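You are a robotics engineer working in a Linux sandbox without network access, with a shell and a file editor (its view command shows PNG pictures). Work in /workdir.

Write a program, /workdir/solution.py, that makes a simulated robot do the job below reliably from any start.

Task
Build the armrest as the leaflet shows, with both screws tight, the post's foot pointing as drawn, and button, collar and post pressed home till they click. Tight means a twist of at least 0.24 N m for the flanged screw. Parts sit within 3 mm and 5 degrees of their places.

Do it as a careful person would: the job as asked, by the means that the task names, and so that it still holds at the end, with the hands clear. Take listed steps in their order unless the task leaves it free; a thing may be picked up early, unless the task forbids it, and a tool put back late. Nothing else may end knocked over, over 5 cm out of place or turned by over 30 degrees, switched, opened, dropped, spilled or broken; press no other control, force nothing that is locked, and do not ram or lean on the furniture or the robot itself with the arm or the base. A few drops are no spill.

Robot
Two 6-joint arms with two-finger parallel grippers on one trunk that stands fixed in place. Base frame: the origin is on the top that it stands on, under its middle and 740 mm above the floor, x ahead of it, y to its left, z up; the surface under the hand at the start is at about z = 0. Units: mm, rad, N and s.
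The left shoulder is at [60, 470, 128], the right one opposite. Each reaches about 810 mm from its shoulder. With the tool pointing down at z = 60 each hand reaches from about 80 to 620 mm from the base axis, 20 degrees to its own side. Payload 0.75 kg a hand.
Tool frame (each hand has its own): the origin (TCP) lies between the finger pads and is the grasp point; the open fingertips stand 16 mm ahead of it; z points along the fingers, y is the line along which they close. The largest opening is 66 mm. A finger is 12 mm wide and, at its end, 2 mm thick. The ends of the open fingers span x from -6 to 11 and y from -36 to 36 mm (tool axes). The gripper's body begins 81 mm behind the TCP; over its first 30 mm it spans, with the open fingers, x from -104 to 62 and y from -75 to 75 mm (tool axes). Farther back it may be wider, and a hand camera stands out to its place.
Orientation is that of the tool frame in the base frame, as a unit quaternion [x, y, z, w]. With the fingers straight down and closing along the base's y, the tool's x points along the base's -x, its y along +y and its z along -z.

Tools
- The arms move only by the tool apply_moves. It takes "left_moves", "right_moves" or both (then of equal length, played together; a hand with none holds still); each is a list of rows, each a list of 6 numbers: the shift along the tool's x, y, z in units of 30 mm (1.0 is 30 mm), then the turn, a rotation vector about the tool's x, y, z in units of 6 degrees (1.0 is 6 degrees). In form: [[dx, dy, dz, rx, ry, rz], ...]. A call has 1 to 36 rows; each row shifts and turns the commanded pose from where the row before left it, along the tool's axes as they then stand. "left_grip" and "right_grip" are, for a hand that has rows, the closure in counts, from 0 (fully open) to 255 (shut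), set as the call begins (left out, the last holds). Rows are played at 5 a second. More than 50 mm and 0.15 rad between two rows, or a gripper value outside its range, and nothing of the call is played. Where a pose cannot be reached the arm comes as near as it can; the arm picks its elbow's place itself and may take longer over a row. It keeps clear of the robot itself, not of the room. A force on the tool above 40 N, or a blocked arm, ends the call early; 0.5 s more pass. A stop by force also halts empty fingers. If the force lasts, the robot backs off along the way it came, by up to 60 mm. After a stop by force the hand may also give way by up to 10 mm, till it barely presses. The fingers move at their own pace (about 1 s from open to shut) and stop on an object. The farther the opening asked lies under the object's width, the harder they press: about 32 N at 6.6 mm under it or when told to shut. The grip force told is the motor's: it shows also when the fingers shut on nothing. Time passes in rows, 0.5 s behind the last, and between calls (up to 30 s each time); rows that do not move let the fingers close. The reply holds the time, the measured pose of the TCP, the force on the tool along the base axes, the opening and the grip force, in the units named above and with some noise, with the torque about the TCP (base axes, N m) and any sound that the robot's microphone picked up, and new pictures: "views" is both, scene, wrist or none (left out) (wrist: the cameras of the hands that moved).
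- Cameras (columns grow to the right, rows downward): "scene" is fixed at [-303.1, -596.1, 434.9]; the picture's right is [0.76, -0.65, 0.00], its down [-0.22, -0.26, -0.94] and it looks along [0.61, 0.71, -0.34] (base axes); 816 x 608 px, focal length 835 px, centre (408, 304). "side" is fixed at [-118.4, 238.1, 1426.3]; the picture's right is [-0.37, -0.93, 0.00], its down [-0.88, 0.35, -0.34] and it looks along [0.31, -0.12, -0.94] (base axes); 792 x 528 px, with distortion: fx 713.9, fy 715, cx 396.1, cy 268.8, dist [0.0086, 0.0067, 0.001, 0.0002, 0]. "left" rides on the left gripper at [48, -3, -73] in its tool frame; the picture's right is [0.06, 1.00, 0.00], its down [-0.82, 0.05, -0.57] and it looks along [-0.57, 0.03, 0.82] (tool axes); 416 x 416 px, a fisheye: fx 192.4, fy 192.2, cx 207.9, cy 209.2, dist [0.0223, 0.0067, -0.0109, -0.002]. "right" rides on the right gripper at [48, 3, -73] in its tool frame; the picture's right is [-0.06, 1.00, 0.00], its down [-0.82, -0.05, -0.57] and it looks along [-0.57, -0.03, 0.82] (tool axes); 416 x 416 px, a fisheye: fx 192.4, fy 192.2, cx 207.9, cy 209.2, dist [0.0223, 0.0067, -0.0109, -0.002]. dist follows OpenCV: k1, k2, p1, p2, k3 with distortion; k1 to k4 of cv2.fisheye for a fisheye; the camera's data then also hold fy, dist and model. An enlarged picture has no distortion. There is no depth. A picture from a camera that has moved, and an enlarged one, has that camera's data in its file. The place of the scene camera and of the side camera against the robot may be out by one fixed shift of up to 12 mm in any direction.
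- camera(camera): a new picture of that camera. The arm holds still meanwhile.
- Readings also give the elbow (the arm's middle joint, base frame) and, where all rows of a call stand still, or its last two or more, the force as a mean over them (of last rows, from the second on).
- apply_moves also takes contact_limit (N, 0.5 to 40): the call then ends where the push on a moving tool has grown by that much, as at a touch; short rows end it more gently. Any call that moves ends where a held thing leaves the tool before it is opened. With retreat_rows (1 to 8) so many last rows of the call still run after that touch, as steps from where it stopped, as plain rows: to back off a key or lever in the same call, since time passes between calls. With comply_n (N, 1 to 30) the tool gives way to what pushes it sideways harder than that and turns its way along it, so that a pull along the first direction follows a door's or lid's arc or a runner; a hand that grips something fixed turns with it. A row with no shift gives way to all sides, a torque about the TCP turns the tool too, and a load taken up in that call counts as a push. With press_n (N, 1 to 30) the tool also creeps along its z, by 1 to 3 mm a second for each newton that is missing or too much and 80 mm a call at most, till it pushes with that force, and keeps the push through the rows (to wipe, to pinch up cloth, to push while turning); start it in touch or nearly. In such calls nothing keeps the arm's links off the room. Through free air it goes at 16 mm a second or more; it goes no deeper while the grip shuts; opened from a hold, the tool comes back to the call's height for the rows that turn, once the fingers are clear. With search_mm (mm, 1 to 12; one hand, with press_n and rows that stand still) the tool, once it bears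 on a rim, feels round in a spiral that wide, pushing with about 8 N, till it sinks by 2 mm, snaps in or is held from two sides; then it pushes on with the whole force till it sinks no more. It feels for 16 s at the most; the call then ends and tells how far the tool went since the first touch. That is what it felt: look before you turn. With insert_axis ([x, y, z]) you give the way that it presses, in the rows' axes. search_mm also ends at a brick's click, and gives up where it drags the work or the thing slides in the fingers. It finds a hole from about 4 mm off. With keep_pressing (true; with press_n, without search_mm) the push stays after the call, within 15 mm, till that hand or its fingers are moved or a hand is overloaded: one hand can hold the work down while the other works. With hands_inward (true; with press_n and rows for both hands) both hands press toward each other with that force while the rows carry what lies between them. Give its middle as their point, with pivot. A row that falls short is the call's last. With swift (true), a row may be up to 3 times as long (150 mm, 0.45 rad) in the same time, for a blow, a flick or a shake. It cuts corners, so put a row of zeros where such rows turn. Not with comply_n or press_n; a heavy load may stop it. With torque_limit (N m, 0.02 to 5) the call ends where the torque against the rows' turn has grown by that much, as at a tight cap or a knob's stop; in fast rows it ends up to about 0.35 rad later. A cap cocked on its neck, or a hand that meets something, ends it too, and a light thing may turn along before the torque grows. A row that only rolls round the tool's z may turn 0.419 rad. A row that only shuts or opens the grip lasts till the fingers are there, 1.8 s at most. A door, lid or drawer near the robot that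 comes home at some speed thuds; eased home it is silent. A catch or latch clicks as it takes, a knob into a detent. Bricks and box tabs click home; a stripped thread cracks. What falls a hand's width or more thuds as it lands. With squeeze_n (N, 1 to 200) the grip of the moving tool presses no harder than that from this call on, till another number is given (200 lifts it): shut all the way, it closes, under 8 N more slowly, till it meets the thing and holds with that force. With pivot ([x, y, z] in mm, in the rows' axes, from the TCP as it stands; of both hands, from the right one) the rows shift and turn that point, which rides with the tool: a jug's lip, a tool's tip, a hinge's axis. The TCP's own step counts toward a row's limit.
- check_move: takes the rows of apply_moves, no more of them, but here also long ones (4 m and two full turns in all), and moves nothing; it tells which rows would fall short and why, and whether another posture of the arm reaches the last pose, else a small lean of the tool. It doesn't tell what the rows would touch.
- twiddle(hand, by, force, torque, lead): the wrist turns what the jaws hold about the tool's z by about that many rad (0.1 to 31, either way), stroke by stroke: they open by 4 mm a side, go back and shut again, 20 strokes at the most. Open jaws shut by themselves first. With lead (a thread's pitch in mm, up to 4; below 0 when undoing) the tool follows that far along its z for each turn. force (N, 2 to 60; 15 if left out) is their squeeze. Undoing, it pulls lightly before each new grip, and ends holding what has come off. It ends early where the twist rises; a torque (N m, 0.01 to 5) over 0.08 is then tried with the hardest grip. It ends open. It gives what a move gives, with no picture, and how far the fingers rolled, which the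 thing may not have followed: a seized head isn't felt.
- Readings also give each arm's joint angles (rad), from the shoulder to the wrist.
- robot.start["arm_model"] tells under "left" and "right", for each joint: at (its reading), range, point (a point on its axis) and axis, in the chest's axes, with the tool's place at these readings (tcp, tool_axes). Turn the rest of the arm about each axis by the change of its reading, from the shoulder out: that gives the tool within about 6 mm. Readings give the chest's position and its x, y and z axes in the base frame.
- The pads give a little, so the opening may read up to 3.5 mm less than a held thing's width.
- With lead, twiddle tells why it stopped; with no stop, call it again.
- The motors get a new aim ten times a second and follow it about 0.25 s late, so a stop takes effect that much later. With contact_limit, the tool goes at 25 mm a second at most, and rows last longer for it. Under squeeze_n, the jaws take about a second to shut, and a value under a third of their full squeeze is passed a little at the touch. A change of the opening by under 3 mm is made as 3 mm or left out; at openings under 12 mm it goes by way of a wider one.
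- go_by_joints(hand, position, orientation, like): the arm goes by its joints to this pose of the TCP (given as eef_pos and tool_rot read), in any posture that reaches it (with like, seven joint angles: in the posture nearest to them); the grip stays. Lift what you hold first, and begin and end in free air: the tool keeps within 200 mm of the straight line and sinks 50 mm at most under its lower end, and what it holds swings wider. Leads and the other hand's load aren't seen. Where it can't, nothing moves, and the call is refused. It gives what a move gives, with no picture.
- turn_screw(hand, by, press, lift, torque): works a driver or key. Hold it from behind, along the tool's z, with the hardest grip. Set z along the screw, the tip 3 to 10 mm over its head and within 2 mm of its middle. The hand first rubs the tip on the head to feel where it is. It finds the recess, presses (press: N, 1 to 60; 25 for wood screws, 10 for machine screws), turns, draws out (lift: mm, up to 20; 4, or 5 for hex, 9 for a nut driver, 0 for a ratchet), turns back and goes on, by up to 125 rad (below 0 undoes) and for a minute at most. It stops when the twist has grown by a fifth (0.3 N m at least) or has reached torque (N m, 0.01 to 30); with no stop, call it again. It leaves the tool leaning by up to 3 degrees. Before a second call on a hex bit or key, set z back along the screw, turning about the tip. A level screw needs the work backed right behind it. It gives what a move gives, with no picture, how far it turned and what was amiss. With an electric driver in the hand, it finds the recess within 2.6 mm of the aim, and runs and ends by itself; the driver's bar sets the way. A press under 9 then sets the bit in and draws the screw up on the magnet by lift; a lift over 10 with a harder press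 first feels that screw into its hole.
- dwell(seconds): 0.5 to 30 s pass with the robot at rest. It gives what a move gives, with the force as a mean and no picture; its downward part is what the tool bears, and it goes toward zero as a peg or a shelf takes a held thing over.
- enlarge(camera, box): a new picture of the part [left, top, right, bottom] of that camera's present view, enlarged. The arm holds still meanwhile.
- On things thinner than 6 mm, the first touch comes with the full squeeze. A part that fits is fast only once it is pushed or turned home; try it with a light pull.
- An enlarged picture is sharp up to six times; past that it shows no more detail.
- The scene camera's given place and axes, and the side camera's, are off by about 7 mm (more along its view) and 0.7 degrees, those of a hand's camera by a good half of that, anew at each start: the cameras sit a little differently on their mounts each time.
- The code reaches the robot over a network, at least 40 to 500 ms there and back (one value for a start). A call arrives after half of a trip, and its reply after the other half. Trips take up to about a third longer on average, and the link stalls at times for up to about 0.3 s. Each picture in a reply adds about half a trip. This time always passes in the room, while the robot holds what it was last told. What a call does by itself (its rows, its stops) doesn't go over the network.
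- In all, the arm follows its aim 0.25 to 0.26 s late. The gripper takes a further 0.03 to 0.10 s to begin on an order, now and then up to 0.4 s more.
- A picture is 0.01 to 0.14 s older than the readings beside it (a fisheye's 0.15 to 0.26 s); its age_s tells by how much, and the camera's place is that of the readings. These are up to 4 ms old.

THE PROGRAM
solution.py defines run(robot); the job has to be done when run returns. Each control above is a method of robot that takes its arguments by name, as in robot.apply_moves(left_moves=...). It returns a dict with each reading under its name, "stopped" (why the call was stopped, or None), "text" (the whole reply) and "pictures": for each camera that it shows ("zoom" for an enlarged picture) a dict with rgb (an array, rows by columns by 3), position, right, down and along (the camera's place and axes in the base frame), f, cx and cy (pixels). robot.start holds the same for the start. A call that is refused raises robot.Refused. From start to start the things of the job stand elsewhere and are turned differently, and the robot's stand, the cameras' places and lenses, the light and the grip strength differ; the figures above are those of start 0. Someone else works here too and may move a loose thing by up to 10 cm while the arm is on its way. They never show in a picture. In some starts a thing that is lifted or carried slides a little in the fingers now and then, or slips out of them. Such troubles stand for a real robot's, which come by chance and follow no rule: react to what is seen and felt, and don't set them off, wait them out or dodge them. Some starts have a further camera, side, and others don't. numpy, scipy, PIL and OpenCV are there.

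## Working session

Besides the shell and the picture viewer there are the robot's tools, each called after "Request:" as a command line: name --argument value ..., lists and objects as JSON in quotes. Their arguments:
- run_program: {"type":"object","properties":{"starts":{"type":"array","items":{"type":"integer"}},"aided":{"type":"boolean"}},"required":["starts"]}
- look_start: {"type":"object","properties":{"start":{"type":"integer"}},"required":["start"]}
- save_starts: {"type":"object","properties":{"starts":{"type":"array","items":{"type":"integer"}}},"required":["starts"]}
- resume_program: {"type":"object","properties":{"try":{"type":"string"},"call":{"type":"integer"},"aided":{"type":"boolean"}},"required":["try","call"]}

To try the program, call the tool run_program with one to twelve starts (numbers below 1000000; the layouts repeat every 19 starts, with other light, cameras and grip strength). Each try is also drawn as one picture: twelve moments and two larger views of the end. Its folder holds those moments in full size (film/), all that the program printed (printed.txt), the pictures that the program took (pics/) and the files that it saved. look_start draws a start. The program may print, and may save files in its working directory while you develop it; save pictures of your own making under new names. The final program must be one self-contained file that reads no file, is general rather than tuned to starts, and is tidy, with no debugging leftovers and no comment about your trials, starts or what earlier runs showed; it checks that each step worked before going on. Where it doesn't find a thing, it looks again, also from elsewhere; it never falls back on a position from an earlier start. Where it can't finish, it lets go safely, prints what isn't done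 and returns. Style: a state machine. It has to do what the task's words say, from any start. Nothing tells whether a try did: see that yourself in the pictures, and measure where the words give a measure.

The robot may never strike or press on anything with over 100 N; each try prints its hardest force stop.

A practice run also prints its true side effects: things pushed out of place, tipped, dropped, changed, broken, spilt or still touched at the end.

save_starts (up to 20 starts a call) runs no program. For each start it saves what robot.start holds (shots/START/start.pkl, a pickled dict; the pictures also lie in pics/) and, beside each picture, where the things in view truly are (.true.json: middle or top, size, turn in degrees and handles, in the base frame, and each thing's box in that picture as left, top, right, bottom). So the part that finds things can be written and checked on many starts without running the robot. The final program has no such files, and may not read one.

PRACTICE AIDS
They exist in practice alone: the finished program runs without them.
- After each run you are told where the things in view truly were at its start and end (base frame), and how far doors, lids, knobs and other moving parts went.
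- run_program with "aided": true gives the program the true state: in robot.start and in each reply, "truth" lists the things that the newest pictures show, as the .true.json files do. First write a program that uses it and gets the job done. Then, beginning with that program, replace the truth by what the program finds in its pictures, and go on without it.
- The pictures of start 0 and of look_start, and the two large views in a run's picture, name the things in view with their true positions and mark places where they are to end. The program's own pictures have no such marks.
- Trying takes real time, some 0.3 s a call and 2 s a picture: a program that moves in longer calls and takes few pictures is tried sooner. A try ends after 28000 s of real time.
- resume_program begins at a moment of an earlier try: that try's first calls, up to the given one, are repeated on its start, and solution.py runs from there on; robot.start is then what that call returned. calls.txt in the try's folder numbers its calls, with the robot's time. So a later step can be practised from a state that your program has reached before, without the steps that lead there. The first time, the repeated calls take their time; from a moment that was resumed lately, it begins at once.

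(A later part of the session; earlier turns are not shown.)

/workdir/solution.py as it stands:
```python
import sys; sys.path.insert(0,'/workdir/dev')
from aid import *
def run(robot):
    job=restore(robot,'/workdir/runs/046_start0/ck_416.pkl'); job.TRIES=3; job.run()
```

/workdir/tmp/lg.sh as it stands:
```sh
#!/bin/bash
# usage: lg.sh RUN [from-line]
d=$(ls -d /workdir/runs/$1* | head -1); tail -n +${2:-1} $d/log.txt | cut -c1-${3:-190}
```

```bash
cd /workdir; tmp/lg.sh 047 1 200 | sed -n 1,112p
```

```text
416 694s pick r screwdriver 33.20 18.50 0.55 47
421 701s inspect r screwdriver sh 0.90 n 553 sc 1.83 moved [1.1 -0.6 -3.1 -0.0 -0.0 -0.2] p [422.5 -293.4 11.9] tilt 89 ERR [-1.7 0.7 -3.1] yaw -24 tilt 0 z 0.0 #53
423 706s at grasp r [-0.80 0.07 -0.28] [-0.2 0.7 3.2]
425 708s closed r 32.20 31.90 33.20
426 710s turns r 55 -50 4.11
  [427 apply_moves] stopped in row 5 (right hand): the held thing left the tool; the commanded pose is now the measured one None
427 TROUBLE TIGHTEN m_hand.Stopped: the right hand was stopped: stopped in row 5 (right hand): the held thing left the tool; the commanded pose is now the measured one ['run', 'do_tighten', 'tighten',
439 726s large  screwdriver sh 0.99 n 696 sc 1.79 moved  p [401.3 -328.5 13.1] tilt 89 ERR [-1.8 1.6 5.1] yaw -16 tilt 173 z -20.0 #54
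439 726s pick r screwdriver 33.20 18.50 0.55 47
443 732s inspect r screwdriver sh 0.92 n 566 sc 1.85 moved [0.4 0.1 -3.8 0.4 1.2 0.2] p [401.7 -328.3 11.2] tilt 87 ERR [-1.5 1.8 3.2] yaw -16 tilt 173 z -20.0 #55
445 737s at grasp r [-0.15 0.32 0.16] [0.5 0.5 2.6]
447 739s closed r 32.00 31.80 33.20
448 740s turns r 55 -50 3.93
454 748s refit r screw sh 0.95 n 39 sc 0.00 moved [0.26 -1.77 -0.00 0.00 -0.00 0.00] p [335.1 -60.6 46.4] tilt 0 ERR [-0.06 0.45 -0.61] yaw -155 tilt 0 z 39.0 #56
454 748s hold r screwdriver sh 0.71 n 240 sc 0.00 moved [0.07 -1.64 -1.13 -1.35 0.09 -0.08] p [335.6 -63.1 175.5] tilt 2 ERR [2.5 -4.0 0.5] yaw 121 tilt 86 z 72.0 #57
457 752s refit r screw sh 1.00 n 42 sc 0.00 moved [0.0 -2.1 -0.0 0.0 -0.0 0.0] p [334.9 -61.0 46.4] tilt 0 ERR [-0.31 0.10 -0.61] yaw -155 tilt 0 z 39.0 #58
457 752s hold r screwdriver sh 0.63 n 67 sc 0.00 moved [-0.5 2.8 0.2 1.7 0.9 0.6] p [334.8 -58.1 160.8] tilt 2 ERR [1.67 -1.00 0.85] yaw 104 tilt 84 z 57.0 #59
463 759s felt r -1.42 [-4.3 -3.5 7.0]
464 760s turn r 3 [336.9 -57.9 52.7] [5.0 2.8 13.3] [0.11 -0.18 0.97] 32.00
465 762s turn r 6 [337.9 -59.5 52.4] [5.4 3.2 11.3] [0.11 -0.30 0.68] 31.20
471 769s turns r 55 -50 4.62
477 775s refit r screw sh 0.96 n 64 sc 0.00 moved [0.29 1.11 0.00 -0.00 -0.00 0.00] p [335.3 109.6 46.4] tilt 0 ERR [0.13 0.74 -0.59] yaw 26 tilt 0 z 39.0 #60
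477 775s hold r screwdriver sh 0.64 n 211 sc 0.00 moved [0.2 -3.7 -0.6 3.2 2.4 -1.2] p [329.9 96.4 169.9] tilt 7 ERR [3.7 -1.5 -2.1] yaw 109 tilt 81 z 67.0 #61
480 779s refit r screw sh 0.96 n 62 sc 0.00 moved [-0.44 0.71 -0.00 0.00 -0.00 0.00] p [334.9 110.4 46.4] tilt 0 ERR [-0.31 1.45 -0.59] yaw 26 tilt 0 z 39.0 #62
480 779s hold r screwdriver sh 0.58 n 65 sc 0.00 moved [-1.1 -1.7 0.3 -2.3 1.5 -0.4] p [330.6 101.5 162.2] tilt 1 ERR [2.4 -2.4 -0.8] yaw 104 tilt 85 z 60.0 #63
491 792s felt r 1.76 [-1.4 -3.6 6.3]
492 793s turn r 3 [333.5 114.1 52.7] [3.9 5.4 14.1] [0.04 -0.01 0.18] 30.50
493 795s turn r 6 [333.0 114.3 52.8] [2.8 5.1 13.1] [0.23 -0.03 0.13] 30.50
494 796s turn r 9 [332.4 113.9 52.6] [1.9 4.7 11.1] [0.19 -0.02 0.09] 30.50
495 797s turn r 12 [331.0 113.6 51.6] [-0.5 0.7 6.1] [0.01 0.14 0.11] 30.50
496 799s turn r 15 [327.9 112.3 51.4] [-2.5 -5.0 3.4] [0.40 -0.01 0.18] 30.50
497 800s turn r 18 [327.0 114.3 51.9] [-1.8 -4.4 8.1] [0.38 -0.19 0.16] 30.50
498 802s turn r 21 [325.9 117.2 52.6] [-4.0 -5.3 8.1] [0.55 -0.10 0.07] 30.50
503 809s refit r screw sh 0.97 n 61 sc 0.00 moved [0.01 -0.59 -0.00 0.00 0.00 -0.00] p [334.9 109.8 46.4] tilt 0 ERR [-0.30 0.85 -0.60] yaw 26 tilt 0 z 39.0 #64
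503 809s hold r screwdriver sh 0.76 n 51 sc 0.00 moved [-0.4 6.9 -1.8 7.2 2.3 2.7] p [331.7 111.0 162.0] tilt 12 ERR [5.5 -1.9 -3.0] yaw 98 tilt 80 z 60.0 #65
508 815s felt r 0.80 [-1.0 -1.8 6.6]
509 817s turn r 3 [333.3 111.1 52.8] [5.3 5.6 15.1] [-0.12 -0.15 0.05] 30.80
510 818s turn r 6 [333.7 111.3 52.2] [5.7 5.5 13.0] [0.02 -0.08 0.03] 30.80
511 820s turn r 9 [336.4 111.6 52.1] [3.5 5.0 9.5] [0.05 -0.13 0.82] 30.50
512 821s turn r 12 [338.0 107.0 50.5] [1.8 -0.1 4.7] [-0.11 -0.10 0.60] 29.20
518 830s state  STOW
checkpoint 518 STOW real 774 cpu 9
522 836s hold r screwdriver sh 0.75 n 142 sc 0.00 moved [0.8 -5.0 2.3 2.1 0.7 -1.3] p [425.3 -298.8 42.6] tilt 75 ERR [5.1 -0.7 1.6] yaw -29 tilt 131 z -12.0 #66
523 840s put r screwdriver [2.3 2.9 13.2] [-9.8 -6.0 18.3]
528 844s inspect r screwdriver sh 0.39 n 219 sc 1.14 moved [-9.1 11.8 -1.4 -0.4 -0.3 -1.3] p [415.3 -278.8 24.2] tilt 89 ERR [-6.8 7.3 12.2] yaw -27 tilt 101 z -14.0 #67
528 844s state  SPRING
checkpoint 528 SPRING real 790 cpu 11
528 844s pick r spring 11 20.15 4.43 25
533 858s inspect r spring sh 1.00 n 42 sc 1.52 moved [-0.9 0.7 1.4 2.1 2.3 0.0] p [258.0 103.8 12.9] tilt 0 ERR [-0.18 -0.06 -0.06] yaw -168 tilt 0 z 0.0 #68
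541 868s at grasp r [-0.67 0.09 0.65] [-2.6 -9.1 -0.7]
543 869s closed r 9.50 32.00 11
544 871s leave r 19.98 1.37 19
550 884s refit r sleeve sh 0.77 n 589 sc 0.00 moved [0.20 -1.04 -0.14 0.08 0.03 -0.49] p [333.9 24.4 91.8] tilt 0 ERR [-0.28 0.48 -0.20] yaw -90 tilt 0 z 42.0 #69
550 884s hold r spring sh 0.96 n 24 sc 0.00 moved [-0.46 0.40 -0.56 1.01 1.09 -0.01] p [333.0 -25.7 107.6] tilt 2 ERR [-0.13 0.37 -0.41] yaw -103 tilt 1 z 95.0 #70
553 889s refit r sleeve sh 0.84 n 78 sc 0.00 moved [-0.01 -0.28 -0.03 0.01 0.01 -0.01] p [333.9 24.1 91.8] tilt 0 ERR [-0.29 0.21 -0.23] yaw -90 tilt 0 z 42.0 #71
553 889s hold r spring sh 0.89 n 42 sc 0.00 moved [0.2 0.2 -0.3 2.0 -3.9 -0.0] p [333.4 -27.6 82.1] tilt 5 ERR [0.19 0.54 -0.95] yaw -103 tilt 2 z 70.0 #72
557 894s lowered r 0.28 [-4.4 -4.8 0.1] [-0.1 0.0 -7.7]
558 895s slid r 5.79 [-0.40 -0.90 2.00]
563 899s confirm r spring sh 0.91 n 61 sc 0.00 moved [0.08 -0.38 0.19 -1.66 0.46 0.00] p [333.6 -29.2 63.9] tilt 2 ERR [0.43 -0.13 -0.11] yaw -108 tilt 0 z 51.0 #73
563 899s refit r spring sh 0.71 n 47 sc 0.00 moved [0.16 -0.16 -0.00 0.00 0.01 0.00] p [333.7 -29.0 63.7] tilt 0 ERR [0.51 0.08 -0.30] yaw -108 tilt 0 z 51.0 #74
563 899s state  BUTTON
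checkpoint 563 BUTTON real 836 cpu 16
563 899s pick r button 27 9.99 0.56 41
567 909s inspect r button sh 0.93 n 207 sc 1.89 moved [0.21 -0.26 0.02 0.11 -0.04 0.59] p [311.8 -192.7 10.5] tilt 0 ERR [-0.34 0.37 -0.49] yaw -7 tilt 0 z 0.0 #75
569 913s at grasp r [-0.12 -0.09 0.37] [0.9 0.4 2.8]
571 915s closed r 25.50 32.10 27
572 917s leave r 10.08 0.27 35
577 921s refit r sleeve sh 0.83 n 495 sc 0.00 moved [-0.15 0.08 -0.03 -0.03 -0.00 0.15] p [333.7 24.2 91.7] tilt 0 ERR [-0.44 0.29 -0.26] yaw -90 tilt 0 z 42.0 #76
577 921s hold r button sh 0.96 n 121 sc 0.00 moved [0.06 -1.13 0.51 -0.83 -0.04 0.00] p [334.6 -30.1 115.2] tilt 1 ERR [0.44 -0.02 0.19] yaw -37 tilt 0 z 104.0 #77
580 925s refit r sleeve sh 0.85 n 104 sc 0.00 moved [-0.11 0.25 -0.02 -0.00 -0.11 -0.05] p [333.6 24.4 91.7] tilt 0 ERR [-0.55 0.54 -0.28] yaw -90 tilt 0 z 42.0 #78
580 925s hold r button sh 0.98 n 124 sc 0.00 moved [-0.05 -0.55 0.62 0.24 -0.05 -0.00] p [332.5 -28.2 91.0] tilt 1 ERR [0.37 -0.05 -0.03] yaw -38 tilt 1 z 79.0 #79
584 930s lowered r 0.27 [-2.3 -3.0 -0.3] [0.6 1.0 -7.7]
585 932s slid r 7.25 [0.6 0.4 13.2]
586 933s pushed r 10 [335.3 -25.6 65.9] [1.8 1.5 14.6] 25.80
587 934s pushed r 14 [335.4 -25.8 66.0] [2.9 1.9 13.9] 25.50
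588 934s pushed r 18 [335.4 -25.6 66.1] [1.1 2.0 12.5] 25.50
589 935s pushed r 22 [335.8 -25.0 65.2] [1.4 4.7 18.1] 25.50
590 936s pushed r 25 [335.7 -25.0 65.0] [3.0 2.1 17.8] 25.50
591 937s pushed r 28 [335.4 -24.8 65.0] [-0.8 0.7 17.8] 25.50
592 938s pushed r 30 [335.5 -24.7 64.4] [2.8 5.1 22.7] 25.50
593 939s pushed r 32 [335.4 -24.5 64.0] [4.2 5.1 25.9] 25.50
594 940s pushed r 33 [334.1 -24.2 61.1] [-2.8 -1.5 24.1] 25.50
595 941s pushed r 33 [333.8 -24.4 60.4] [0.4 1.4 25.7] 25.20
596 942s pushed r 33 [333.5 -24.3 58.8] [3.3 6.5 25.8] 25.50
597 942s pushed r 34 [333.1 -24.2 58.2] [-2.1 -4.6 30.8] 25.20
598 943s pushed r 34 [333.1 -24.3 57.8] [2.8 3.8 32.0] 25.20
599 TROUBLE BUTTON m_hand.Trouble: the button did not click home ['run', 'do_button', 'mount', 'press_home']
609 958s hold r button sh 1.00 n 125 sc 0.00 moved [-0.2 0.2 2.1 -23.8 -14.7 -3.3] p [312.8 -193.8 45.1] tilt 28 ERR [0.67 0.30 0.10] yaw -12 tilt 28 z 26.0 #80
611 962s put r button [0.8 0.4 2.8] [-1.1 -1.4 7.4]
613 965s pick r button 27 18.30 0.94 41
617 970s inspect r button sh 0.35 n 70 sc 1.16 moved [5.5 -8.9 -0.8 4.0 2.5 5.6] p [318.8 -202.4 15.4] tilt 24 ERR [1.6 -2.3 4.4] yaw -15 tilt 0 z 0.0 #81
619 974s at grasp r [0.14 -0.52 0.31] [0.2 1.4 3.3]
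621 976s closed r 26.00 32.00 27
622 978s leave r 10.05 0.27 35
627 982s refit r sleeve sh 0.82 n 506 sc 0.00 moved [-0.29 -0.43 -0.02 0.01 -0.02 0.05] p [333.3 24.0 91.7] tilt 0 ERR [0.15 0.12 -0.31] yaw -90 tilt 0 z 42.0 #82
627 982s hold r button sh 0.63 n 87 sc 0.00 moved [-0.3 5.2 -2.1 18.0 4.1 1.1] p [332.8 -22.3 111.5] tilt 18 ERR [-0.37 0.80 -0.52] yaw -40 tilt 23 z 94.0 #83
630 987s refit r sleeve sh 0.99 n 79 sc 0.00 moved [-0.12 1.01 0.00 -0.01 -0.03 -0.03] p [333.2 25.0 91.7] tilt 0 ERR [0.04 1.13 -0.30] yaw -90 tilt 0 z 42.0 #84
630 987s hold r button sh 0.98 n 152 sc 0.00 moved [-0.1 -0.6 0.6 5.3 -0.6 0.3] p [334.0 -28.5 91.6] tilt 6 ERR [-0.19 0.58 -0.43] yaw -42 tilt 6 z 79.0 #85
638 996s lowered r 17.70 [0.8 -4.0 8.3] [0.8 0.4 9.7]
640 1000s rubbed r -0.07 [0.1 -7.0 6.0] [0.2 -1.7 -8.1]
641 1002s slid r 6.84 [6.3 3.0 15.1]
642 1003s pushed r 10 [334.0 -28.9 65.0] [3.9 5.6 13.3] 26.00
643 1004s pushed r 14 [334.0 -28.8 64.9] [0.8 1.1 14.8] 25.80
644 1004s pushed r 18 [334.0 -28.6 64.8] [1.5 0.8 16.1] 25.80
645 1005s pushed r 22 [334.1 -28.5 64.6] [-1.6 -2.5 14.9] 25.80
  [646 apply_moves] None snap
646 1006s pushed r 25 [334.1 -27.9 58.8] [0.7 0.6 3.2] 26.00
648 TROUBLE BUTTON m_hand.Trouble: the right hand cannot move there in a line ['run', 'do_button', 'mount', 'release', 'move']
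654 1018s pick r button 27 10.59 0.58 41
658 1022s inspect r button sh 0.92 n 210 sc 0.92 moved [0.1 0.2 0.2 -1.0 -0.1 -6.1] p [333.8 -27.4 69.4] tilt 0 ERR [-0.37 0.67 -0.56] yaw -42 tilt 0 z 59.0 #86
662 1028s at grasp r [-0.16 -0.01 -0.65] [-0.70 -0.20 2.00]
664 1030s closed r 25.20 32.00 27
```

```bash
cd /workdir; cat dev/m_shapes.py | sed -n 1,212p
```

```text
from m_vision import *


# ---------------------------------------------------------------------------
# What things look like. A part's frame has z = 0 at its underside as the leaflet draws it.
# The jig's frame lies on the bench under the pad's middle, its y along the pad.
# ---------------------------------------------------------------------------
STUD, STUD_TOP, PAD_TOP = 85.0, 50.0, 38.0
RACK, RACK_TOP, RACK_PITCH = (-125.0, -30.0), 18.0, 45.0
HOLDER, HOLDER_TOP = (70.0, -210.0), 50.0
BOARDS = ((0, 0, 65, 145), (*RACK, 20, 75), (*HOLDER, 30, 40))
LEVELS = (0.0, 11.8, RACK_TOP, 22.0, PAD_TOP, 42.0, STUD_TOP)
BOSS, BOSS_TOP, FLANGE_TOP, TOWER_TOP = 53.0, 24.0, 8.0, 100.0


def add_board(shape, x, y, a, b):
    """A wooden board, screwed down at its corners."""
    shape.solid(x, y, 0, 11.8, a, b)
    shape.rectangle(x, y, 11.6, a - 0.1, b - 0.1, trim=2)
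    shape.rectangle(x, y, 0.2, a, b, up=-1, trim=2, weight=0.3)
    for s in (1, -1):
        for t in (1, -1):
            shape.ring(x + s * (a - 8), y + t * (b - 8), 12.1, 3.35, weight=0.6)


def studs_shape():
    """The pad's two threaded studs. The pad lies a little loose in its cradle."""
    shape = Shape(0.8)
    for y in (STUD, -STUD):
        shape.drum(0, y, PAD_TOP, STUD_TOP - 1.5, 6.35, weight=0.5)
        shape.ring(0, y, STUD_TOP - 1.5, 6.35, lean=1)
        shape.ring(0, y, STUD_TOP, 4.3, out=-1, weight=0.5)
        shape.ring(0, y, STUD_TOP - 0.9, 3.0, out=-1, weight=2)
    return shape


def jig_shape():
    shape = Shape(3.0)
    for board in BOARDS:
        add_board(shape, *board)
    for s in (1, -1):
        for t in (1, -1):
            shape.block(s * 50.3, t * 70, 12, 27.8, 6.6, 14.7, trim=2, weight=0.7)
        shape.block(0, s * 128.1, 12, 27.8, 24.8, 6.9, trim=2, weight=0.7)
    shape.solid(0, 0, 12, PAD_TOP, 42.5, 120)
    shape.block(*RACK, 12, RACK_TOP, 12, 62, trim=2, weight=0.7)
    for k, radius in ((1, 3.15), (0, 3.15), (-1, 6.05)):
        shape.ring(RACK[0], RACK[1] + k * RACK_PITCH, RACK_TOP, radius, out=-1)
    shape.block(*HOLDER, 12, HOLDER_TOP, 19.9, 29.9, trim=3, inset=0.8, weight=0.7)
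    shape.solid(-10, 205, 0, 21.5, 90, 16)
    return shape


def jig_spots_shape():
    """What is not wood on the jig: the pad, its studs and the screws in the boards."""
    shape = Shape()
    shape.solid(0, 0, 12, PAD_TOP, 42.5, 120)
    for side in (1, -1):
        shape.drum(0, side * STUD, PAD_TOP, STUD_TOP, 6, weight=0)
    for x, y, a, b in BOARDS:
        for s, t in ((1, 1), (1, -1), (-1, 1), (-1, -1)):
            shape.drum(x + s * (a - 8), y + t * (b - 8), 11, 13, 3.3, weight=0)
    shape.solid(*HOLDER, 12, HOLDER_TOP, 11, 21)
    return shape


def strap_shape(step, thickness, a, b):
    """A flat bar with a hole for each stud."""
    shape = Shape(step)
    shape.block(0, 0, 0, thickness, a, b, trim=1)
    shape.boxes = []
    shape.solid(0, 0, 0, thickness, STUD - 8, b)
    for s in (1, -1):
        shape.ring(s * STUD, 0, thickness, 7.05, out=-1, weight=2)
        shape.ring(s * STUD, 0, 0, 7.05, up=-1, out=-1)
        shape.solid(s * (STUD + 8 + a) / 2, 0, 0, thickness, (a - STUD - 8) / 2, b)
        shape.solid(0, s * (8 + b) / 2, 0, thickness, a, (b - 8) / 2)
    return shape


def sleeve_shape():
    shape = strap_shape(1.5, FLANGE_TOP, 100, 21)
    shape.block(0, 0, FLANGE_TOP, TOWER_TOP, 25.6, 15.6, trim=2, inset=0.65, foot=False)
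    shape.boxes.pop()
    shape.tube(FLANGE_TOP, TOWER_TOP, 25.6, 15.6, 1.5)
    shape.drum(BOSS, 0, FLANGE_TOP, BOSS_TOP, 9.3)
    shape.ring(BOSS, 0, BOSS_TOP - 0.3, 9.2)
    shape.ring(BOSS, 0, BOSS_TOP - 1, 6.35, out=-1)
    return shape


def screw_shape():
    shape = Shape(0.8)
    shape.drum(0, 0, 0, 12, 2.85, weight=0.5)
    shape.ring(0, 0, 0.3, 2.7, up=-1, weight=0.5)
    shape.drum(0, 0, 12, 13, 10, weight=0)
    shape.ring(0, 0, 12.5, 10, lean=0.2)
    shape.ring(0, 0, 12.3, 10, up=-1, weight=0.3)
    shape.drum(0, 0, 13, 16, 5.4, weight=0.3)
    shape.ring(0, 0, 13, 5.4, up=-1, weight=0.3)
    shape.ring(0, 0, 16, 5.4, lean=1, weight=0.3)
    return shape


def spring_shape():
    shape = Shape(0.8)
    shape.drum(0, 0, 0, 26, 5.4)
    shape.ring(0, 0, 25.5, 5.4)
    shape.ring(0, 0, 0.5, 5.4, up=-1)
    return shape


def button_shape():
    shape = Shape(1.0)
    shape.drum(0, 0, 0, 20.5, 13.5)
    shape.ring(0, 0, 0, 13.5, up=-1)
    shape.ring(0, 0, 20.5, 13.5, lean=1)
    shape.ring(0, 0, 22, 12, weight=0.5)
    shape.ring(0, 0, 0, 10, up=-1, out=-1)
    return shape


def collar_shape():
    shape = Shape(1.2)
    shape.block(0, 0, 0, 17, 29.2, 19.2, trim=3, inset=0.85)
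    shape.rectangle(0, 0, 0, 26, 16, up=-1, out=-1)
    shape.boxes.pop()
    shape.tube(0, 17, 29.2, 19.2, 2)
    return shape


def post_shape():
    shape = Shape(2.0)
    shape.block(0, 0, 2, 150, 20, 10, trim=2, foot=True)
    shape.block(0, 36.5, 150, 155, 24, 48.5, trim=1)
    return shape


def driver_shape():
    """The screwdriver stands on its tip."""
    shape = Shape(1.5)
    shape.lathe([(0, 0.4), (3, 2.45), (14, 2.45)], weight=2)
    shape.lathe([(14, 2.45), (99, 2.45)], weight=0.4)
    shape.lathe([(99, 5), (102, 11.1), (105, 12.9), (109, 13.5), (118, 12.3), (124, 12.6), (139, 15.3), (149, 16.2),
                 (169, 16.7), (191, 17), (196, 16.2), (200, 11.8), (203, 4)])
    for z, radius in ((14, 2.45), (123.6, 12.6), (184.2, 16.9)):
        shape.ring(0, 0, z, radius, up=0)
    return shape


def leaflet_shape():
    """The stand's sheet leans back toward +x from its front edge, which runs along y."""
    shape = Shape(6.0)
    shape.line((0, -210, 0.5), (0, 210, 0.5), -EX, EZ, weight=2)
    for s in (1, -1):
        shape.line((0, s * 210, 1), (140, s * 210, 265), -EX, s * EY)
    for k in range(8):
        shape.solid((17.5 * k + 195) / 2, 0, 0, 33.2 * (k + 1), (195 - 17.5 * k) / 2, 210)
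    return shape


def stand_shape():
    """The robot's own foot and the feet of its arms, in the base frame."""
    shape = Shape()
    shape.drum(0, 0, 0, 130, 60, weight=0)
    shape.drum(-30, 0, 0, 900, 60, weight=0)
    for side in (1, -1):
        shape.drum(60, side * 470, 0, 22, 112, weight=0)
    return shape


def wall_shape():
    """The walls of the corner that the bench stands in, in the jig's frame."""
    shape = Shape()
    shape.solid(0, 712, 0, 2000, 2000, 100)
    shape.solid(490, 0, 0, 2000, 100, 2000)
    return shape


TIP = vec(3.4, 0, 16)       # the middle of the fingertips' ends in the tool's frame


def finger_shape(opening):
    """The edges of both fingertips as their own camera sees them, in the tool's frame."""
    shape = Shape(1.5)
    for s in (1, -1):
        corners = TIP + (FINGER_OUTLINE + (0, opening / 2, 0)) * (1, s, 1)
        shape.line(corners[1], corners[1] + (7, s * 16.43, -36), -EZ, EX, trim=1.5)
        shape.line(corners[-1], corners[-2], -EZ, EX, trim=1.5)
        shape.line(corners[0], corners[-1], -EZ, EX, trim=1, weight=2)
    return shape


FINGER_OUTLINE = np.array([(5.14, 0, 0), (5.14, 1.54, 0), (16, 26, -55), (22, 26, -57), (25, 30, -64), (24, 31, -72),
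                           (16, 34, -78), (16, 34, -92), (-22, 7, -92), (-37, 7, -70), (-21.7, 4.7, -46), (-5.14, 0, 0)])


@functools.cache
def hand_balls(opening):
    """Balls (x, y, z, radius) that fill the fingers and the gripper, in the tool's frame."""
    balls = []
    for height in (0.5, 4, 8, 13, 19, 26, 35, 46, 58, 72, 86):
        back = min(height, 62)
        inner, outer = 0.1 * back, 1.54 + 0.45 * back
        near, far, radius = 5.14 + 0.2 * back + 8 * (height > 50), -5.14 - 0.4 * back, 0.5 + 0.08 * back
        for x in (near - radius, (near + far) / 2, far + radius):
            for y in (inner + radius, outer - radius):
                balls += [(TIP[0] + x, s * (opening / 2 + y), TIP[2] - height, radius) for s in (1, -1)]
    balls += [(x, y, -85, 12) for x in (-14, 0, 14) for y in (-63, -42, -21, 0, 21, 42, 63)]
    balls += [(x, y, -98, 17) for x in (-24, 24) for y in (-58, -29, 0, 29, 58)]
    balls += [(53, 0, -80, 15), (-55, 0, -130, 22), (-85, 0, -128, 30), (0, 0, -135, 32), (0, 0, -170, 32), (0, 0, -200, 34)]
    return np.array(balls)
```

```bash
cd /workdir; cat dev/m_parts.py; cat dev/aid.py
```

```text
from m_shapes import *


# ---------------------------------------------------------------------------
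# The parts: how each can be held, and how it can rest on the bench
# ---------------------------------------------------------------------------
class Grasp:
    """The tool's pose in a part's frame, with the width that the fingers close on."""

    def __init__(self, point, axes, width, bite, cost):
        self.point, self.width, self.cost = vec(*point), width, cost
        self.tool = pose(self.point - axes @ (TIP - bite * EZ), axes)

    def least_cost(self, place):
        """What speaks against this grasp of a part in this place: chiefly how far the tool leans."""
        return self.cost + (math.degrees(math.acos(np.clip(-place[2, :3] @ self.tool[:3, 2], -1, 1))) / 25) ** 2


def pinches(point, width, bite, tilts, across=(EY, -EY), toward=-EZ, cost=0.0):
    """Grasps whose fingertips pass a point by `bite`, coming along `toward` or tilted from it."""
    return [Grasp(point, frame(about(y, tilt) @ toward, y), width, bite, cost) for y in across for tilt in tilts]


class Kind:
    """What is known of a sort of thing.

    `marks` are points inside it, by the colour that it has there. `rests` are the ways in which it lies still,
    the usual one first, and `topples` those from which it falls into one of them. A large thing is looked
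    for at the heights `levels`, and may lean by about `lean` degrees."""

    def __init__(self, name, shape, marks=None, grasps=(), rests=(), turns=1, reversible=False, topples=(), levels=(), lean=1.5):
        self.name, self.shape, self.marks, self.grasps, self.round = name, shape, marks, grasps, turns > 2
        self.levels, self.lean = levels, lean
        rims = [(x + r * c, y + r * s, z) for x, y, z0, z1, r0, r1, _ in shape.limbs for z, r in ((z0, r0), (z1, r1))
                for c, s in ((1, 0), (0, 1), (-1, 0), (0, -1))]
        points = np.r_[shape.rows[:, :3], np.reshape(rims, (-1, 3)), np.zeros((int(not len(shape.rows)), 3))]
        self.points = points[::len(points) // 120 + 1]
        self.middle = (points.min(0) + points.max(0)) / 2
        self.radius = np.linalg.norm(points - self.middle, axis=1).max()
        self.twins = [pose(R=about(EZ, 360 * k / turns)) for k in range(turns)]
        if reversible:
            self.twins += [pose(2 * self.middle[2] * EZ, about(EX, 180)) @ twin for twin in self.twins]
        self.rests, self.topples = ([pose(vec(*-(R @ self.middle)[:2], -(points @ R[2]).min()), R) for R in turned]
                                    for turned in (rests, topples))

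    def alike(self, T):
        """All poses that look the same as this one."""
        return [T @ twin for twin in self.twins]

    def nearest(self, T, wanted):
        """The pose that looks the same as T and is turned least from the wanted one."""
        best = max(self.alike(T), key=lambda option: np.sum(option[:3, :3] * wanted[:3, :3]))
        if self.round:
            best[:3, :3] = turn_onto(wanted[:3, 2], best[:3, 2]) @ wanted[:3, :3]
        return best

    def resting(self, T):
        """The pose near T in which the thing lies flat on a known level, or T if it seems propped."""
        ups = [(rest @ twin)[2, :3] for rest in self.rests for twin in self.twins]
        if self.round:
            ups = [about(EZ, heading(T[2]) - heading(up)) @ up for up in ups]
        up = T[:3, :3] @ max(ups, key=lambda up: up @ T[2, :3])
        middle = apply(T, self.middle)
        flat = pose(middle, turn_onto(up, EZ)) @ pose(-middle) @ T
        drop = min((level - apply(flat, self.points)[:, 2].min() for level in LEVELS), key=abs)
        return shifted(flat, drop * EZ) if abs(drop) < 5 and angle(up, EZ) < (12 if self.radius < 20 else 5.5) else T


class Thing:
    def __init__(self, kind, T=None, fixed=False):
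        self.kind, self.T = kind, T
        self.fixed = fixed          # whether it is furniture, or part of the armrest by now
        self.last = None            # where it was before it got lost

    @property
    def middle(self):
        return apply(self.T, self.kind.middle)

    def balls(self):
        return np.c_[apply(self.T, self.kind.points), np.zeros(len(self.kind.points))]

    def lose(self):
        if self.T is not None:
            self.last, self.T = self.middle, None


def tipped(*degrees, axis=EX):
    return [about(axis, d) for d in degrees]


def lattice(xs, ys, zs):
    return np.stack(np.meshgrid(xs, ys, zs, indexing="ij"), -1).reshape(-1, 3).astype(float)


def hoop(radius, zs, count=6):
    return np.array([about(EZ, 360 * k / count) @ (radius, 0, z) for k in range(count) for z in zs])


STEEP = (0, 10, -10, 20, -20, 30, -30, 40, -40, 48, -48, 60, -60)
ALL_ROUND = STEEP + (75, -75, 90, -90, 105, -105, 120, -120, 135, -135, 150, -150, 180)

PLATE = Kind(
    "plate", strap_shape(2.0, 4, 102, 24), {"pale": lattice((-98, -69, -41, -14, 14, 41, 69, 98), (-18, 18), 2)},
    pinches((0, 0, 2), 48, 3, STEEP[:7], (EY,)) + pinches((0, 0, 2), 48, 0.6, (0,), (EY,), cost=4),
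    tipped(0), 2, reversible=True, levels=(22, 0, 12, PAD_TOP, STUD_TOP))
SLEEVE = Kind(
    "sleeve", sleeve_shape(),
    {"dark": np.r_[lattice((-94, -70, -40, 40, 70, 94), (-15, 15), 5), lattice((-19, 19), (-9, 9), (50, 92))]},
    pinches((0, 0, 70), 31.2, 4, STEEP) + pinches((0, 0, 70), 51.2, 4, STEEP[5:], (EX, -EX), cost=3),
    tipped(0, 96, -96), levels=(0, 12, 22, 42, STUD_TOP))
SCREW = Kind(
    "screw", screw_shape(), {"grey": np.r_[hoop(8, [12.5]), lattice(0, 0, (2, 7, 15))]},
    pinches((0, 0, 12.6), 20, 3.6, STEEP, (EY,)) + pinches((0, 0, 5), 5.7, 2.5, (132, -132), (EY,)),
    tipped(0, 58, 180), 24, topples=tipped(85))
SPRING = Kind(
    "spring", spring_shape(), {"grey": hoop(3.8, (2, 9, 17, 24), 4)},
    pinches((0, 0, 18), 11, 2.5, ALL_ROUND[:17], (EY,)), tipped(0, 90), 24, reversible=True)
BUTTON = Kind(
    "button", button_shape(), {"orange": hoop(11, (3, 19))},
    pinches((0, 0, 12), 27, 4, ALL_ROUND, (EY,)), tipped(0, 180, 90), 24)
COLLAR = Kind(
    "collar", collar_shape(), {"grey": np.r_[lattice((-26, 26), (-15, 0, 15), (3, 15)), lattice((-9, 9), (-16, 16), (3, 15))]},
    pinches((0, 0, 9), 38.4, 4, ALL_ROUND, (EY,)) + pinches((0, 0, 9), 58.4, 4, ALL_ROUND, (EX,), cost=2),
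    tipped(0, 180, 90) + tipped(90, axis=EY), 2, lean=3)
POST = Kind(
    "post", post_shape(), {"black": np.r_[lattice((-10, 10), 0, np.linspace(10, 144, 7)), lattice((-12, 12), (25, 50, 76), 152.5)]},
    [grasp for s in (1, -1) for height, tilts, cost in ((122, (-17, -8, -28), 0), (111, (-17, -28), 1.5), (95, (0, 17, -17), 1), (70, (0, 17, -17), 3))
     for grasp in pinches((0, 0, height), 20, 8, tilts, (s * EY,), -s * EX, cost)],
    tipped(88.5, -88.5, axis=EY) + tipped(95, 180), levels=(0, 14, 40), lean=6)
DRIVING = [grasp for height, bite, cost in ((170, 9, 0), (170, 5, 1), (155, 7, 1.5))
           for grasp in pinches((0, 0, height), 33.2, bite, (-20,), (EY,), -EX, cost)]
DRIVER = Kind(
    "screwdriver", driver_shape(),
    {"yellow": lattice(0, (-7, 7), (108, 116, 190, 196)), "black": lattice(0, (-9, 9), (135, 155, 175)), "grey": lattice(0, 0, (30, 60, 85))},
    DRIVING + [grasp for height, width in ((188, 34), (160, 33), (135, 29), (110, 27))
               for grasp in pinches((0, 0, height), width, 5, (0, 30, -30), (EY,), -EX, 2)],
    tipped(-88.5, axis=EY), 24, levels=(0, 14, 40))
LEAFLET = Kind(
    "leaflet", leaflet_shape(),
    {"white": np.r_[lattice(2, np.linspace(-203, 203, 9), 5), lattice(20, (-203, 203), 40)],
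     "bench": np.r_[lattice(-9, np.linspace(-203, 203, 9), 0), lattice((0, 15), (-222, 222), 0)]}, rests=tipped(0))
PAD = Kind("pad", studs_shape())
STAND = Kind("stand", stand_shape())
from m_job import *
import pickle, os, sys, copy, time, traceback
from util import overlay, tile
np.set_printoptions(linewidth=200,suppress=True,precision=1)
DEG=vec(1,1,1,57.3,57.3,57.3)
NAMES={'backing plate':PLATE,'arm sleeve':SLEEVE,'button spring':SPRING,'flanged screw':SCREW,'height button':BUTTON,'guide collar':COLLAR,'arm post':POST,'cross screwdriver':DRIVER,'arm pad':PAD}
KINDS={k.name:k for k in (PAD,PLATE,SLEEVE,SCREW,SPRING,BUTTON,COLLAR,POST,DRIVER,LEAFLET,STAND)}
class Rec:
    """dev wrapper: counts calls, remembers truth"""
    def __init__(s,robot,n=0):
        s.r=robot; s.Refused=robot.Refused; s.start=robot.start; s.n=n; s.time=robot.start.get('time_s',0); s.last=robot.start; s.truth=robot.start.get('truth',[]); s.out=open('log.txt','w',buffering=1); s.trace=open('trace.txt','w',buffering=1); s.fits=open('fits.pkl','wb')
    def __getattr__(s,name):
        def f(**k):
            r=getattr(s.r,name)(**k); s.n+=1
            for cam,p in r.get('pictures',{}).items(): p['file']='%03d_%s'%(s.n,cam)
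            if 'time_s' in r: s.time=r['time_s']; s.last=r
            if r.get('truth') and r.get('pictures'): s.truth=(r['truth']+s.truth)[:60]
            if r.get('stopped') or 'heard' in r:
                print(f'  [{s.n} {name}]',r.get('stopped'),r.get('heard'),file=s.out)
            return r
        return f
def fmt(x):
    if isinstance(x,(float,np.floating)): return '%.2f'%x
    if isinstance(x,np.ndarray): return '['+' '.join('%.1f'%v if np.abs(x).max()>2 else '%.2f'%v for v in x)+']'
    return str(x)
_send,_view=Hand.send,View.__init__
def traced(h,aims,opening=None,free=True,**o):
    a0,q0=h.aim.copy(),h.q.copy(); m=lambda x:' '.join('%4.0f'%(1e3*v) for v in x)
    try: return _send(h,aims,opening,free,**o)
    finally:
        r=h.cell.robot; pt=h.hold[:3,3] if h.held else TIP
        if hasattr(r,'trace'): print('%d %s %2d %-10s da %s |dq %s |a-q %s |ld %s |'%(r.n,h.side[0],len(aims),sys._getframe(2).f_code.co_name[:10],m(h.aim-a0),m(h.q-q0),m(h.aim-h.q),m(h.band(h.q)[0])),fmt(apply(h.T,pt)),fmt(h.force),'%.2f'%h.torque[2],h.opening,file=r.trace)
def viewed(v,picture):
    _view(v,picture); v.file=picture.get('file')
Hand.send,View.__init__=traced,viewed
class DevJob(Job):
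    shots=0; shift0=None; until=None
    def true_of(s,kind,p):
        ts=[t for t in s.robot.truth if NAMES.get(t['name']) is kind]
        if s.shift0 is None:
            pad=[t for t in s.robot.start.get('truth',[]) if t['name']=='arm pad']
            if not pad or s.jig is None: return ''
            s.shift0=s.jig@pose(-vec(*pad[0]['centre'])*(1,1,0))
        if not ts: return ''
        if kind is SCREW: ts=[t for t in ts if np.linalg.norm(apply(s.shift0,t['centre'])-p)<40] or ts
        t=ts[0]; e=p-apply(s.shift0,t['centre'])
        return 'ERR %s yaw %d tilt %d z %s'%(fmt(e),t['yaw'],t['tilt'],t['foot_top_z'][0])
    def note(s,tag,hand=None,*a):
        try: s.note1(tag,hand,*a)
        except Exception: traceback.print_exc(file=s.robot.out)
        if tag=='state':
            s.checkpoint(a[0])
            if a[0]==s.until: s.state=State.DONE
    def note1(s,tag,hand,*a):
        head=f'{s.robot.n} {s.robot.time:.0f}s {tag} {hand.side[0] if hand else ""}'; out=s.robot.out
        if a and isinstance(a[-1],Fit):
            thing,f=a; s.shots+=1; was=s.where(thing); p=apply(f.T,thing.kind.middle)
            print(head,thing.kind.name,'sh %.2f n %d sc %.2f'%(f.share,f.count,f.score),'moved',fmt(np.r_[p-apply(was,thing.kind.middle),gap(f.T,was)[3:]*57.3]) if was is not None else '','p',fmt(p),'tilt %.0f'%angle(f.T[:3,2],EZ),s.true_of(thing.kind,p),f'#{s.shots}',file=out)
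            if hand:
                V=sorted(hand.views,key=lambda v:v.f)
                items=[(thing.kind.shape,f.T)]+[(sh,T) for sh,T,g in s.screens(thing)]
                tile([overlay(v,items) for v in V],len(V),f'n{s.shots:03d}_{tag}.jpg')
        elif tag=='examine':
            s.shots+=1; best=a[3]
            print(head,fmt(a[0]),fmt(a[1]),' '.join('%s%d:%.2f'%(x[0][:3],x[1],x[2]) for x in a[2]),*[s.true_of(k,apply(T,k.middle)) for k,T in best],f'#{s.shots}',file=out)
            tile([overlay(v,[(k.shape,T) for k,T in best]) for v in hand.views],2,f'n{s.shots:03d}_{tag}.jpg')
        else: print(head,*[fmt(x) for x in a],file=out)
    def match(s,hand,thing,start,prior,*a,**k):
        fit=super().match(hand,thing,start,prior,*a,**k)
        pack=lambda v:(v.file,v.T,np.packbits(v.valid))
        s.true_of(thing.kind,start[:3,3])
        pickle.dump(dict(n=s.robot.n,by=sys._getframe(1).f_code.co_name,kind=thing.kind.name,start=start,prior=prior,a=a,k=k,views=[pack(v) for v in hand.views],T=hand.T,mount=hand.mount,
            things=[(t.kind.name,s.where(t)) for t in s.things if t is not thing and t.T is not None],jig=s.jig,fit=(fit.T,fit.share,fit.count),shift0=s.shift0,
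            truth=[t for t in s.robot.truth if NAMES.get(t['name']) is thing.kind][:2]),s.robot.fits); s.robot.fits.flush()
        return fit
    def run(s):
        try: super().run()
        except Exception:
            traceback.print_exc(file=s.robot.out); print('CRASH',traceback.format_exc().strip().split('\n')[-1][:200])
    def recover(s):
        print(s.robot.n,'TROUBLE',s.state.name,traceback.format_exc().strip().split('\n')[-1],[l.split(' in ')[-1] for l in traceback.format_exc().split('\n') if ' in ' in l and 'File' in l],file=s.robot.out)
        super().recover()
    def checkpoint(s,tag=''):
        r=s.robot; s.robot=None; views=[h.views for h in s.hands]
        for h in s.hands: h.views=[]
        pickle.dump(s,open(f'ck_{r.n}.pkl','wb')); s.robot=r
        for h,v in zip(s.hands,views): h.views=v
        print('checkpoint',r.n,tag,'real %.0f cpu %.0f'%(time.time()-T0,time.process_time()),file=r.out)
T0=time.time()
def restore(robot,path):
    c=pickle.load(open(path,'rb')); c.robot=Rec(robot,int(path.split('_')[-1][:-4]))
    c.jig_shape,c.wall_shape,c.jig_spots=jig_shape(),wall_shape(),jig_spots_shape(); c.until=None
    for t in c.things: t.kind=KINDS[t.kind.name]
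    c.__dict__.setdefault('home',None)
    for h in c.hands:
        if h.source and h.held: h.source.grasp=min(h.held.kind.grasps,key=lambda g:np.abs(g.tool-h.source.grasp.tool).sum())
    return c
def driver_pose(t): return pose((*t['centre'][:2],15.5),about(EZ,t['yaw']))@pose((100.5,0,0),about(EY,-90))
```

```bash
cd /workdir; awk '$1>=578 && $1<=600' runs/047_start0/trace.txt | cut -c1-220; awk '$1>=636 && $1<=650' runs/047_start0/trace.txt | cut -c1-220; cat runs/030_start0/solution.py | head -60; grep -n "push\|press" runs/030_start0/printed.txt | head -30
```

```text
578 r  6 move       da    1  -35   95   15 -111  -17 |dq    2   -1   89   13 -108   -9 |a-q    1  -46    5    2   -9   -3 |ld   -1  -31    1   -0   -6    1 | [332.6 -27.6 79.4] [6.6 7.7 0.7] 0.06 25.5
579 r  1 study      da    0    0    0    0    0    0 |dq    0   -0    0    0   -1    0 |a-q    1  -46    5    2   -8   -3 |ld   -1  -31    1   -0   -6    1 | [332.6 -27.5 79.4] [5.8 6.7 0.7] 0.02 25.5
581 r  1 settle     da    0    0  -11  -10    0    0 |dq    2   -1    0  -10   -1   -3 |a-q   -1  -45   -6    2   -8    0 |ld   -1  -31   -0    2   -6    2 | [333.5 -28.6 80.2] [1.5 1.6 -2.1] 0.03 25.5
582 r  4 lower      da    0   58    0    0    0    0 |dq    1   19   -1   -2   -4    2 |a-q   -1   -5   -5    4   -4   -2 |ld   -1  -32   -0    2   -6    2 | [333.6 -28.5 70.7] [-2.5 -3.4 0.6] 0.01 25.5
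583 r  1 lower      da    0    3    0    0    0    0 |dq    0    5   -2    0   -3   -0 |a-q   -2   -8   -3    4   -1   -2 |ld   -1  -32   -0    2   -6    2 | [333.9 -27.7 68.5] [-4.6 -6.9 -0.1] -0.03 25.5
584 r  1 lower      da    0    1    0    0    0    0 |dq    0    2   -2   -0    1    0 |a-q   -2   -9   -1    4   -2   -2 |ld   -1  -32   -0    2   -6    2 | [334.0 -27.6 67.9] [-2.3 -3.0 -0.3] -0.05 25.5
585 r  5 move       da    0    5   24    2  -32   -2 |dq   -0    1    5    0  -14   -2 |a-q   -2   -4   18    6  -21   -2 |ld   -1  -32   -0    2   -6    2 | [335.0 -26.2 66.2] [0.6 0.4 13.2] 0.07 25.5
586 r  1 press_home da   -0   -2   -1    0    1   -1 |dq   -3   -0    2    8   -5   -5 |a-q    0   -6   15   -1  -15    2 |ld   -1  -32   -0    2   -6    2 | [335.3 -25.6 65.9] [1.8 1.5 14.6] 0.10 25.8
587 r  1 press_home da   -1   -0   -1   -1   -1   -2 |dq   -0   -2    2    0   -2    1 |a-q   -1   -5   12   -2  -14   -0 |ld   -1  -32   -0    2   -6    2 | [335.4 -25.8 66.0] [2.9 1.9 13.9] 0.05 25.5
588 r  1 press_home da   -4    4    1   -3   -1   -0 |dq   -0    0   -0    2   -1   -2 |a-q   -4   -1   13   -7  -14    2 |ld   -1  -32   -0    2   -6    2 | [335.4 -25.6 66.1] [1.1 2.0 12.5] 0.02 25.5
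589 r  1 press_home da    1    9    4    0    1    1 |dq    1    0    3   -1   -7    7 |a-q   -4    7   14   -5   -6   -4 |ld   -1  -32   -0    2   -6    2 | [335.8 -25.0 65.2] [1.4 4.7 18.1] 0.07 25.5
590 r  1 press_home da    5    6    2    2   -2   -1 |dq    0   -1    4    0   -4   -0 |a-q    0   15   12   -3   -4   -5 |ld   -1  -32   -0    2   -6    2 | [335.7 -25.0 65.0] [3.0 2.1 17.8] 0.04 25.5
591 r  1 press_home da   -4    9    4   -3   -0    1 |dq    1    0   -0   -0   -0    0 |a-q   -4   24   16   -5   -4   -4 |ld   -1  -32   -0    2   -6    2 | [335.4 -24.8 65.0] [-0.8 0.7 17.8] 0.04 25.5
592 r  1 press_home da    3   11    6   -0    3   -0 |dq    0    0    2    0   -3   -0 |a-q   -1   35   21   -6    2   -5 |ld   -1  -32   -0    2   -6    2 | [335.5 -24.7 64.4] [2.8 5.1 22.7] 0.01 25.5
593 r  1 press_home da    1    8    3    0   -4    1 |dq   -0    0    1    2   -2   -2 |a-q    1   43   22   -7    0   -2 |ld   -1  -32   -0    2   -6    2 | [335.4 -24.5 64.0] [4.2 5.1 25.9] 0.04 25.5
594 r  1 press_home da   -2    6    1   -2   -5   -0 |dq    2    3    4    0   -4   -0 |a-q   -3   46   19   -9   -1   -2 |ld   -1  -32   -0    2   -6    2 | [334.1 -24.2 61.1] [-2.8 -1.5 24.1] 0.04 25.5
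595 r  1 press_home da    5    8    6    0    6   -1 |dq    1    0    2   -3   -1    0 |a-q   -0   54   23   -5    7   -3 |ld   -1  -32   -0    2   -6    2 | [333.8 -24.4 60.4] [0.4 1.4 25.7] 0.02 25.2
596 r  1 press_home da    1    6    3   -1    0   -1 |dq    0    2    1    1   -2   -7 |a-q    1   59   24   -7    9    3 |ld   -1  -32   -0    2   -6    2 | [333.5 -24.3 58.8] [3.3 6.5 25.8] 0.08 25.5
597 r  1 press_home da    3    7    1   -1   -6   -3 |dq    2    1   -0   -3   -0    0 |a-q    2   64   26   -6    3   -0 |ld   -1  -32   -0    2   -6    2 | [333.1 -24.2 58.2] [-2.1 -4.6 30.8] -0.02 25.2
598 r  1 press_home da   -2    3    3   -3    5   -1 |dq    1    0    0   -2   -0    0 |a-q   -1   67   29   -7    9   -1 |ld   -1  -32   -0    2   -6    2 | [333.1 -24.3 57.8] [2.8 3.8 32.0] 0.01 25.2
599 r  1 press_home da    0  -98  -29   10  -15    3 |dq    1   -1   -2   -1    2    1 |a-q   -1  -31    1    3   -8    1 |ld   -1  -32   -0    2   -6    2 | [333.0 -24.0 58.9] [-2.2 -3.6 1.0] -0.06 25.2
600 l  1 recover    da    2    5    2   -3   -0    2 |dq    0    0   -0    0   -1    0 |a-q    4  -13  -12    0    4    3 |ld    4  -13  -12    0    4    3 | [333.2 382.2 231.9] [2.6 -0.3 3.3] 0.00 31.5
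636 r  1 settle     da    1    4    6    0    0  -10 |dq   -0    1    4    0   -0    1 |a-q   11    2   18   11  -13  -12 |ld    6  -31   11    7  -11   -2 | [334.2 -27.2 85.0] [3.8 -0.3 14.5] -0.11 26.0
637 r  1 settle     da    1  -65    1    0    0   -3 |dq   -1   -7   12    3   -5  -13 |a-q   12  -56    7    8   -9   -2 |ld    7  -31    7    7   -9   -1 | [333.5 -28.0 85.3] [9.6 9.1 1.2] -0.09 26.0
638 r  1 settle     da    0   61   -7    0    0   11 |dq    3    1   -2   -7   -0   13 |a-q   10    4    2   15   -8   -4 |ld    7  -31    7    7   -9   -1 | [333.8 -27.5 85.4] [0.8 -4.0 8.3] -0.11 25.8
639 r 11 enter      da    0    0    0    0    0    0 |dq   -2   15   -7    2    7    1 |a-q   12  -11    9   13  -15   -6 |ld    7  -31    7    7   -9   -1 | [333.8 -28.7 79.3] [-3.4 -15.2 3.7] -0.17 25.8
640 r  3 lower      da    0   28    0    0    0    0 |dq    1   16   11   -1   -9   -1 |a-q   11    1   -2   15   -7   -5 |ld    7  -31    7    7   -9   -1 | [333.2 -29.6 67.6] [0.1 -7.0 6.0] -0.14 25.8
641 r  5 move       da   -1  -21   47   -3  -36   13 |dq    0   -6   16   -2  -14    1 |a-q    9  -15   28   13  -28    7 |ld    7  -31    7    7   -9   -1 | [333.5 -29.6 65.8] [6.3 3.0 15.1] -0.06 26.0
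642 r  1 press_home da  -11   -4   -3   -6   -4   -1 |dq   -0   -6   12    1  -14    4 |a-q   -1  -14   13    6  -19    2 |ld    7  -31    7    7   -9   -1 | [334.0 -28.9 65.0] [3.9 5.6 13.3] -0.06 26.0
643 r  1 press_home da   -1    0   -1    1   -7   -0 |dq   -1   -1    2    2   -2    0 |a-q   -1  -12    9    6  -24    2 |ld    7  -31    7    7   -9   -1 | [334.0 -28.8 64.9] [0.8 1.1 14.8] -0.10 25.8
644 r  1 press_home da   -1    3    1    3   -2    2 |dq   -0   -1    2    0   -2    2 |a-q   -2   -9    9    8  -24    2 |ld    7  -31    7    7   -9   -1 | [334.0 -28.6 64.8] [1.5 0.8 16.1] -0.10 25.8
645 r  1 press_home da   -3    5    2    2   -2    2 |dq   -1    0   -0    3   -1   -0 |a-q   -4   -4   11    7  -25    4 |ld    7  -31    7    7   -9   -1 | [334.1 -28.5 64.6] [-1.6 -2.5 14.9] -0.08 25.8
646 r  1 press_home da   -1    9    5    5    2    2 |dq   -2    9    2    7   -7   -0 |a-q   -2   -4   14    5  -16    6 |ld    7  -31    7    7   -9   -1 | [334.1 -27.9 58.8] [0.7 0.6 3.2] -0.05 26.0
647 r  1 press_home da    9  -27   -7    2    8   -7 |dq   -0    2   -3    3    1   -1 |a-q    7  -33   10    4  -10    1 |ld    7  -31    7    7   -9   -1 | [333.7 -27.5 58.3] [2.9 -0.5 1.3] -0.12 26.0
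648 r  1 release    da    0    0    0    0    0    0 |dq    7   -1    3   -1   -5    1 |a-q    0  -32    7    5   -5   -0 |ld    7  -31    7    7   -9   -1 | [330.9 -25.1 57.8] [4.4 6.8 1.9] -0.02 35.0
649 l  1 recover    da    1   -0    7   -0   -6   -0 |dq    0    1    0    0   -2    0 |a-q    3  -14  -12    0    5    3 |ld    4  -13  -12    0    4    3 | [333.4 382.4 229.8] [2.1 -1.4 2.4] 0.01 31.5
650 r  1 recover    da    7    1    0    2   -3   -0 |dq    2    0  -10    2    7   -2 |a-q    6  -31   17    5  -15    1 |ld    7  -31    7    7   -9   -1 | [330.4 -28.4 72.1] [-3.5 -8.6 -3.0] -0.03 35.0
import sys; sys.path.insert(0,'/workdir/dev')
from aid import *
def run(robot):
    c=restore(robot,'/workdir/runs/008_start0/ck_97.pkl'); b=c.robot
    get=lambda k:[t for t in c.things if t.kind is k]
    def truth(n): print('   truth',[(t['name'],t['centre'],t['yaw'],t['tilt'],t['foot_top_z']) for t in b.log[-1][2].get('truth',[]) if t['name'] in n])
    try:
        for h in c.hands: h.pause()
        sl=get(SLEEVE)[0]
        for kind,seat,depth in ((SPRING,Seat(sl,pose((BOSS,0,8)),BOSS_TOP,.8,30),6),(BUTTON,Seat(sl,pose((BOSS,0,12)),BOSS_TOP+10,.8,34),6)):
            th=get(kind)[0]
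            take,leave=c.direct_plan(th,[seat.at(-depth-3)@t for t in kind.twins],40); h=take.hand
            print('plan',h.side,take.grasp.tilt,take.cost,leave.cost,take.opening,leave.opening)
            c.pick(th,take); c.travel(h,leave.lifted); c.checkpoint('lifted')
            c.enter(h,seat,depth); truth(('button spring','height button')); c.checkpoint('entered')
            if kind is BUTTON:
                point=h.hold[:3,3]
                for F in (2,4,7,10,14,18,22,26):
                    h.press(point,F); print(b.n,F,(h.T@h.hold)[:3,3],h.force,h.opening); truth(('height button',))
                c.study(h,seat,False); h.relax()
            c.release(h,leave.opening); c.look(h,(th.middle,30)); f=c.match(h,th,th.T,spread((2,2,6),(3,3,1)),40); c.note('check',h,th,f); th.T=f.T
            truth(('button spring','height button')); c.checkpoint(kind.name)
    finally: b.save()
```

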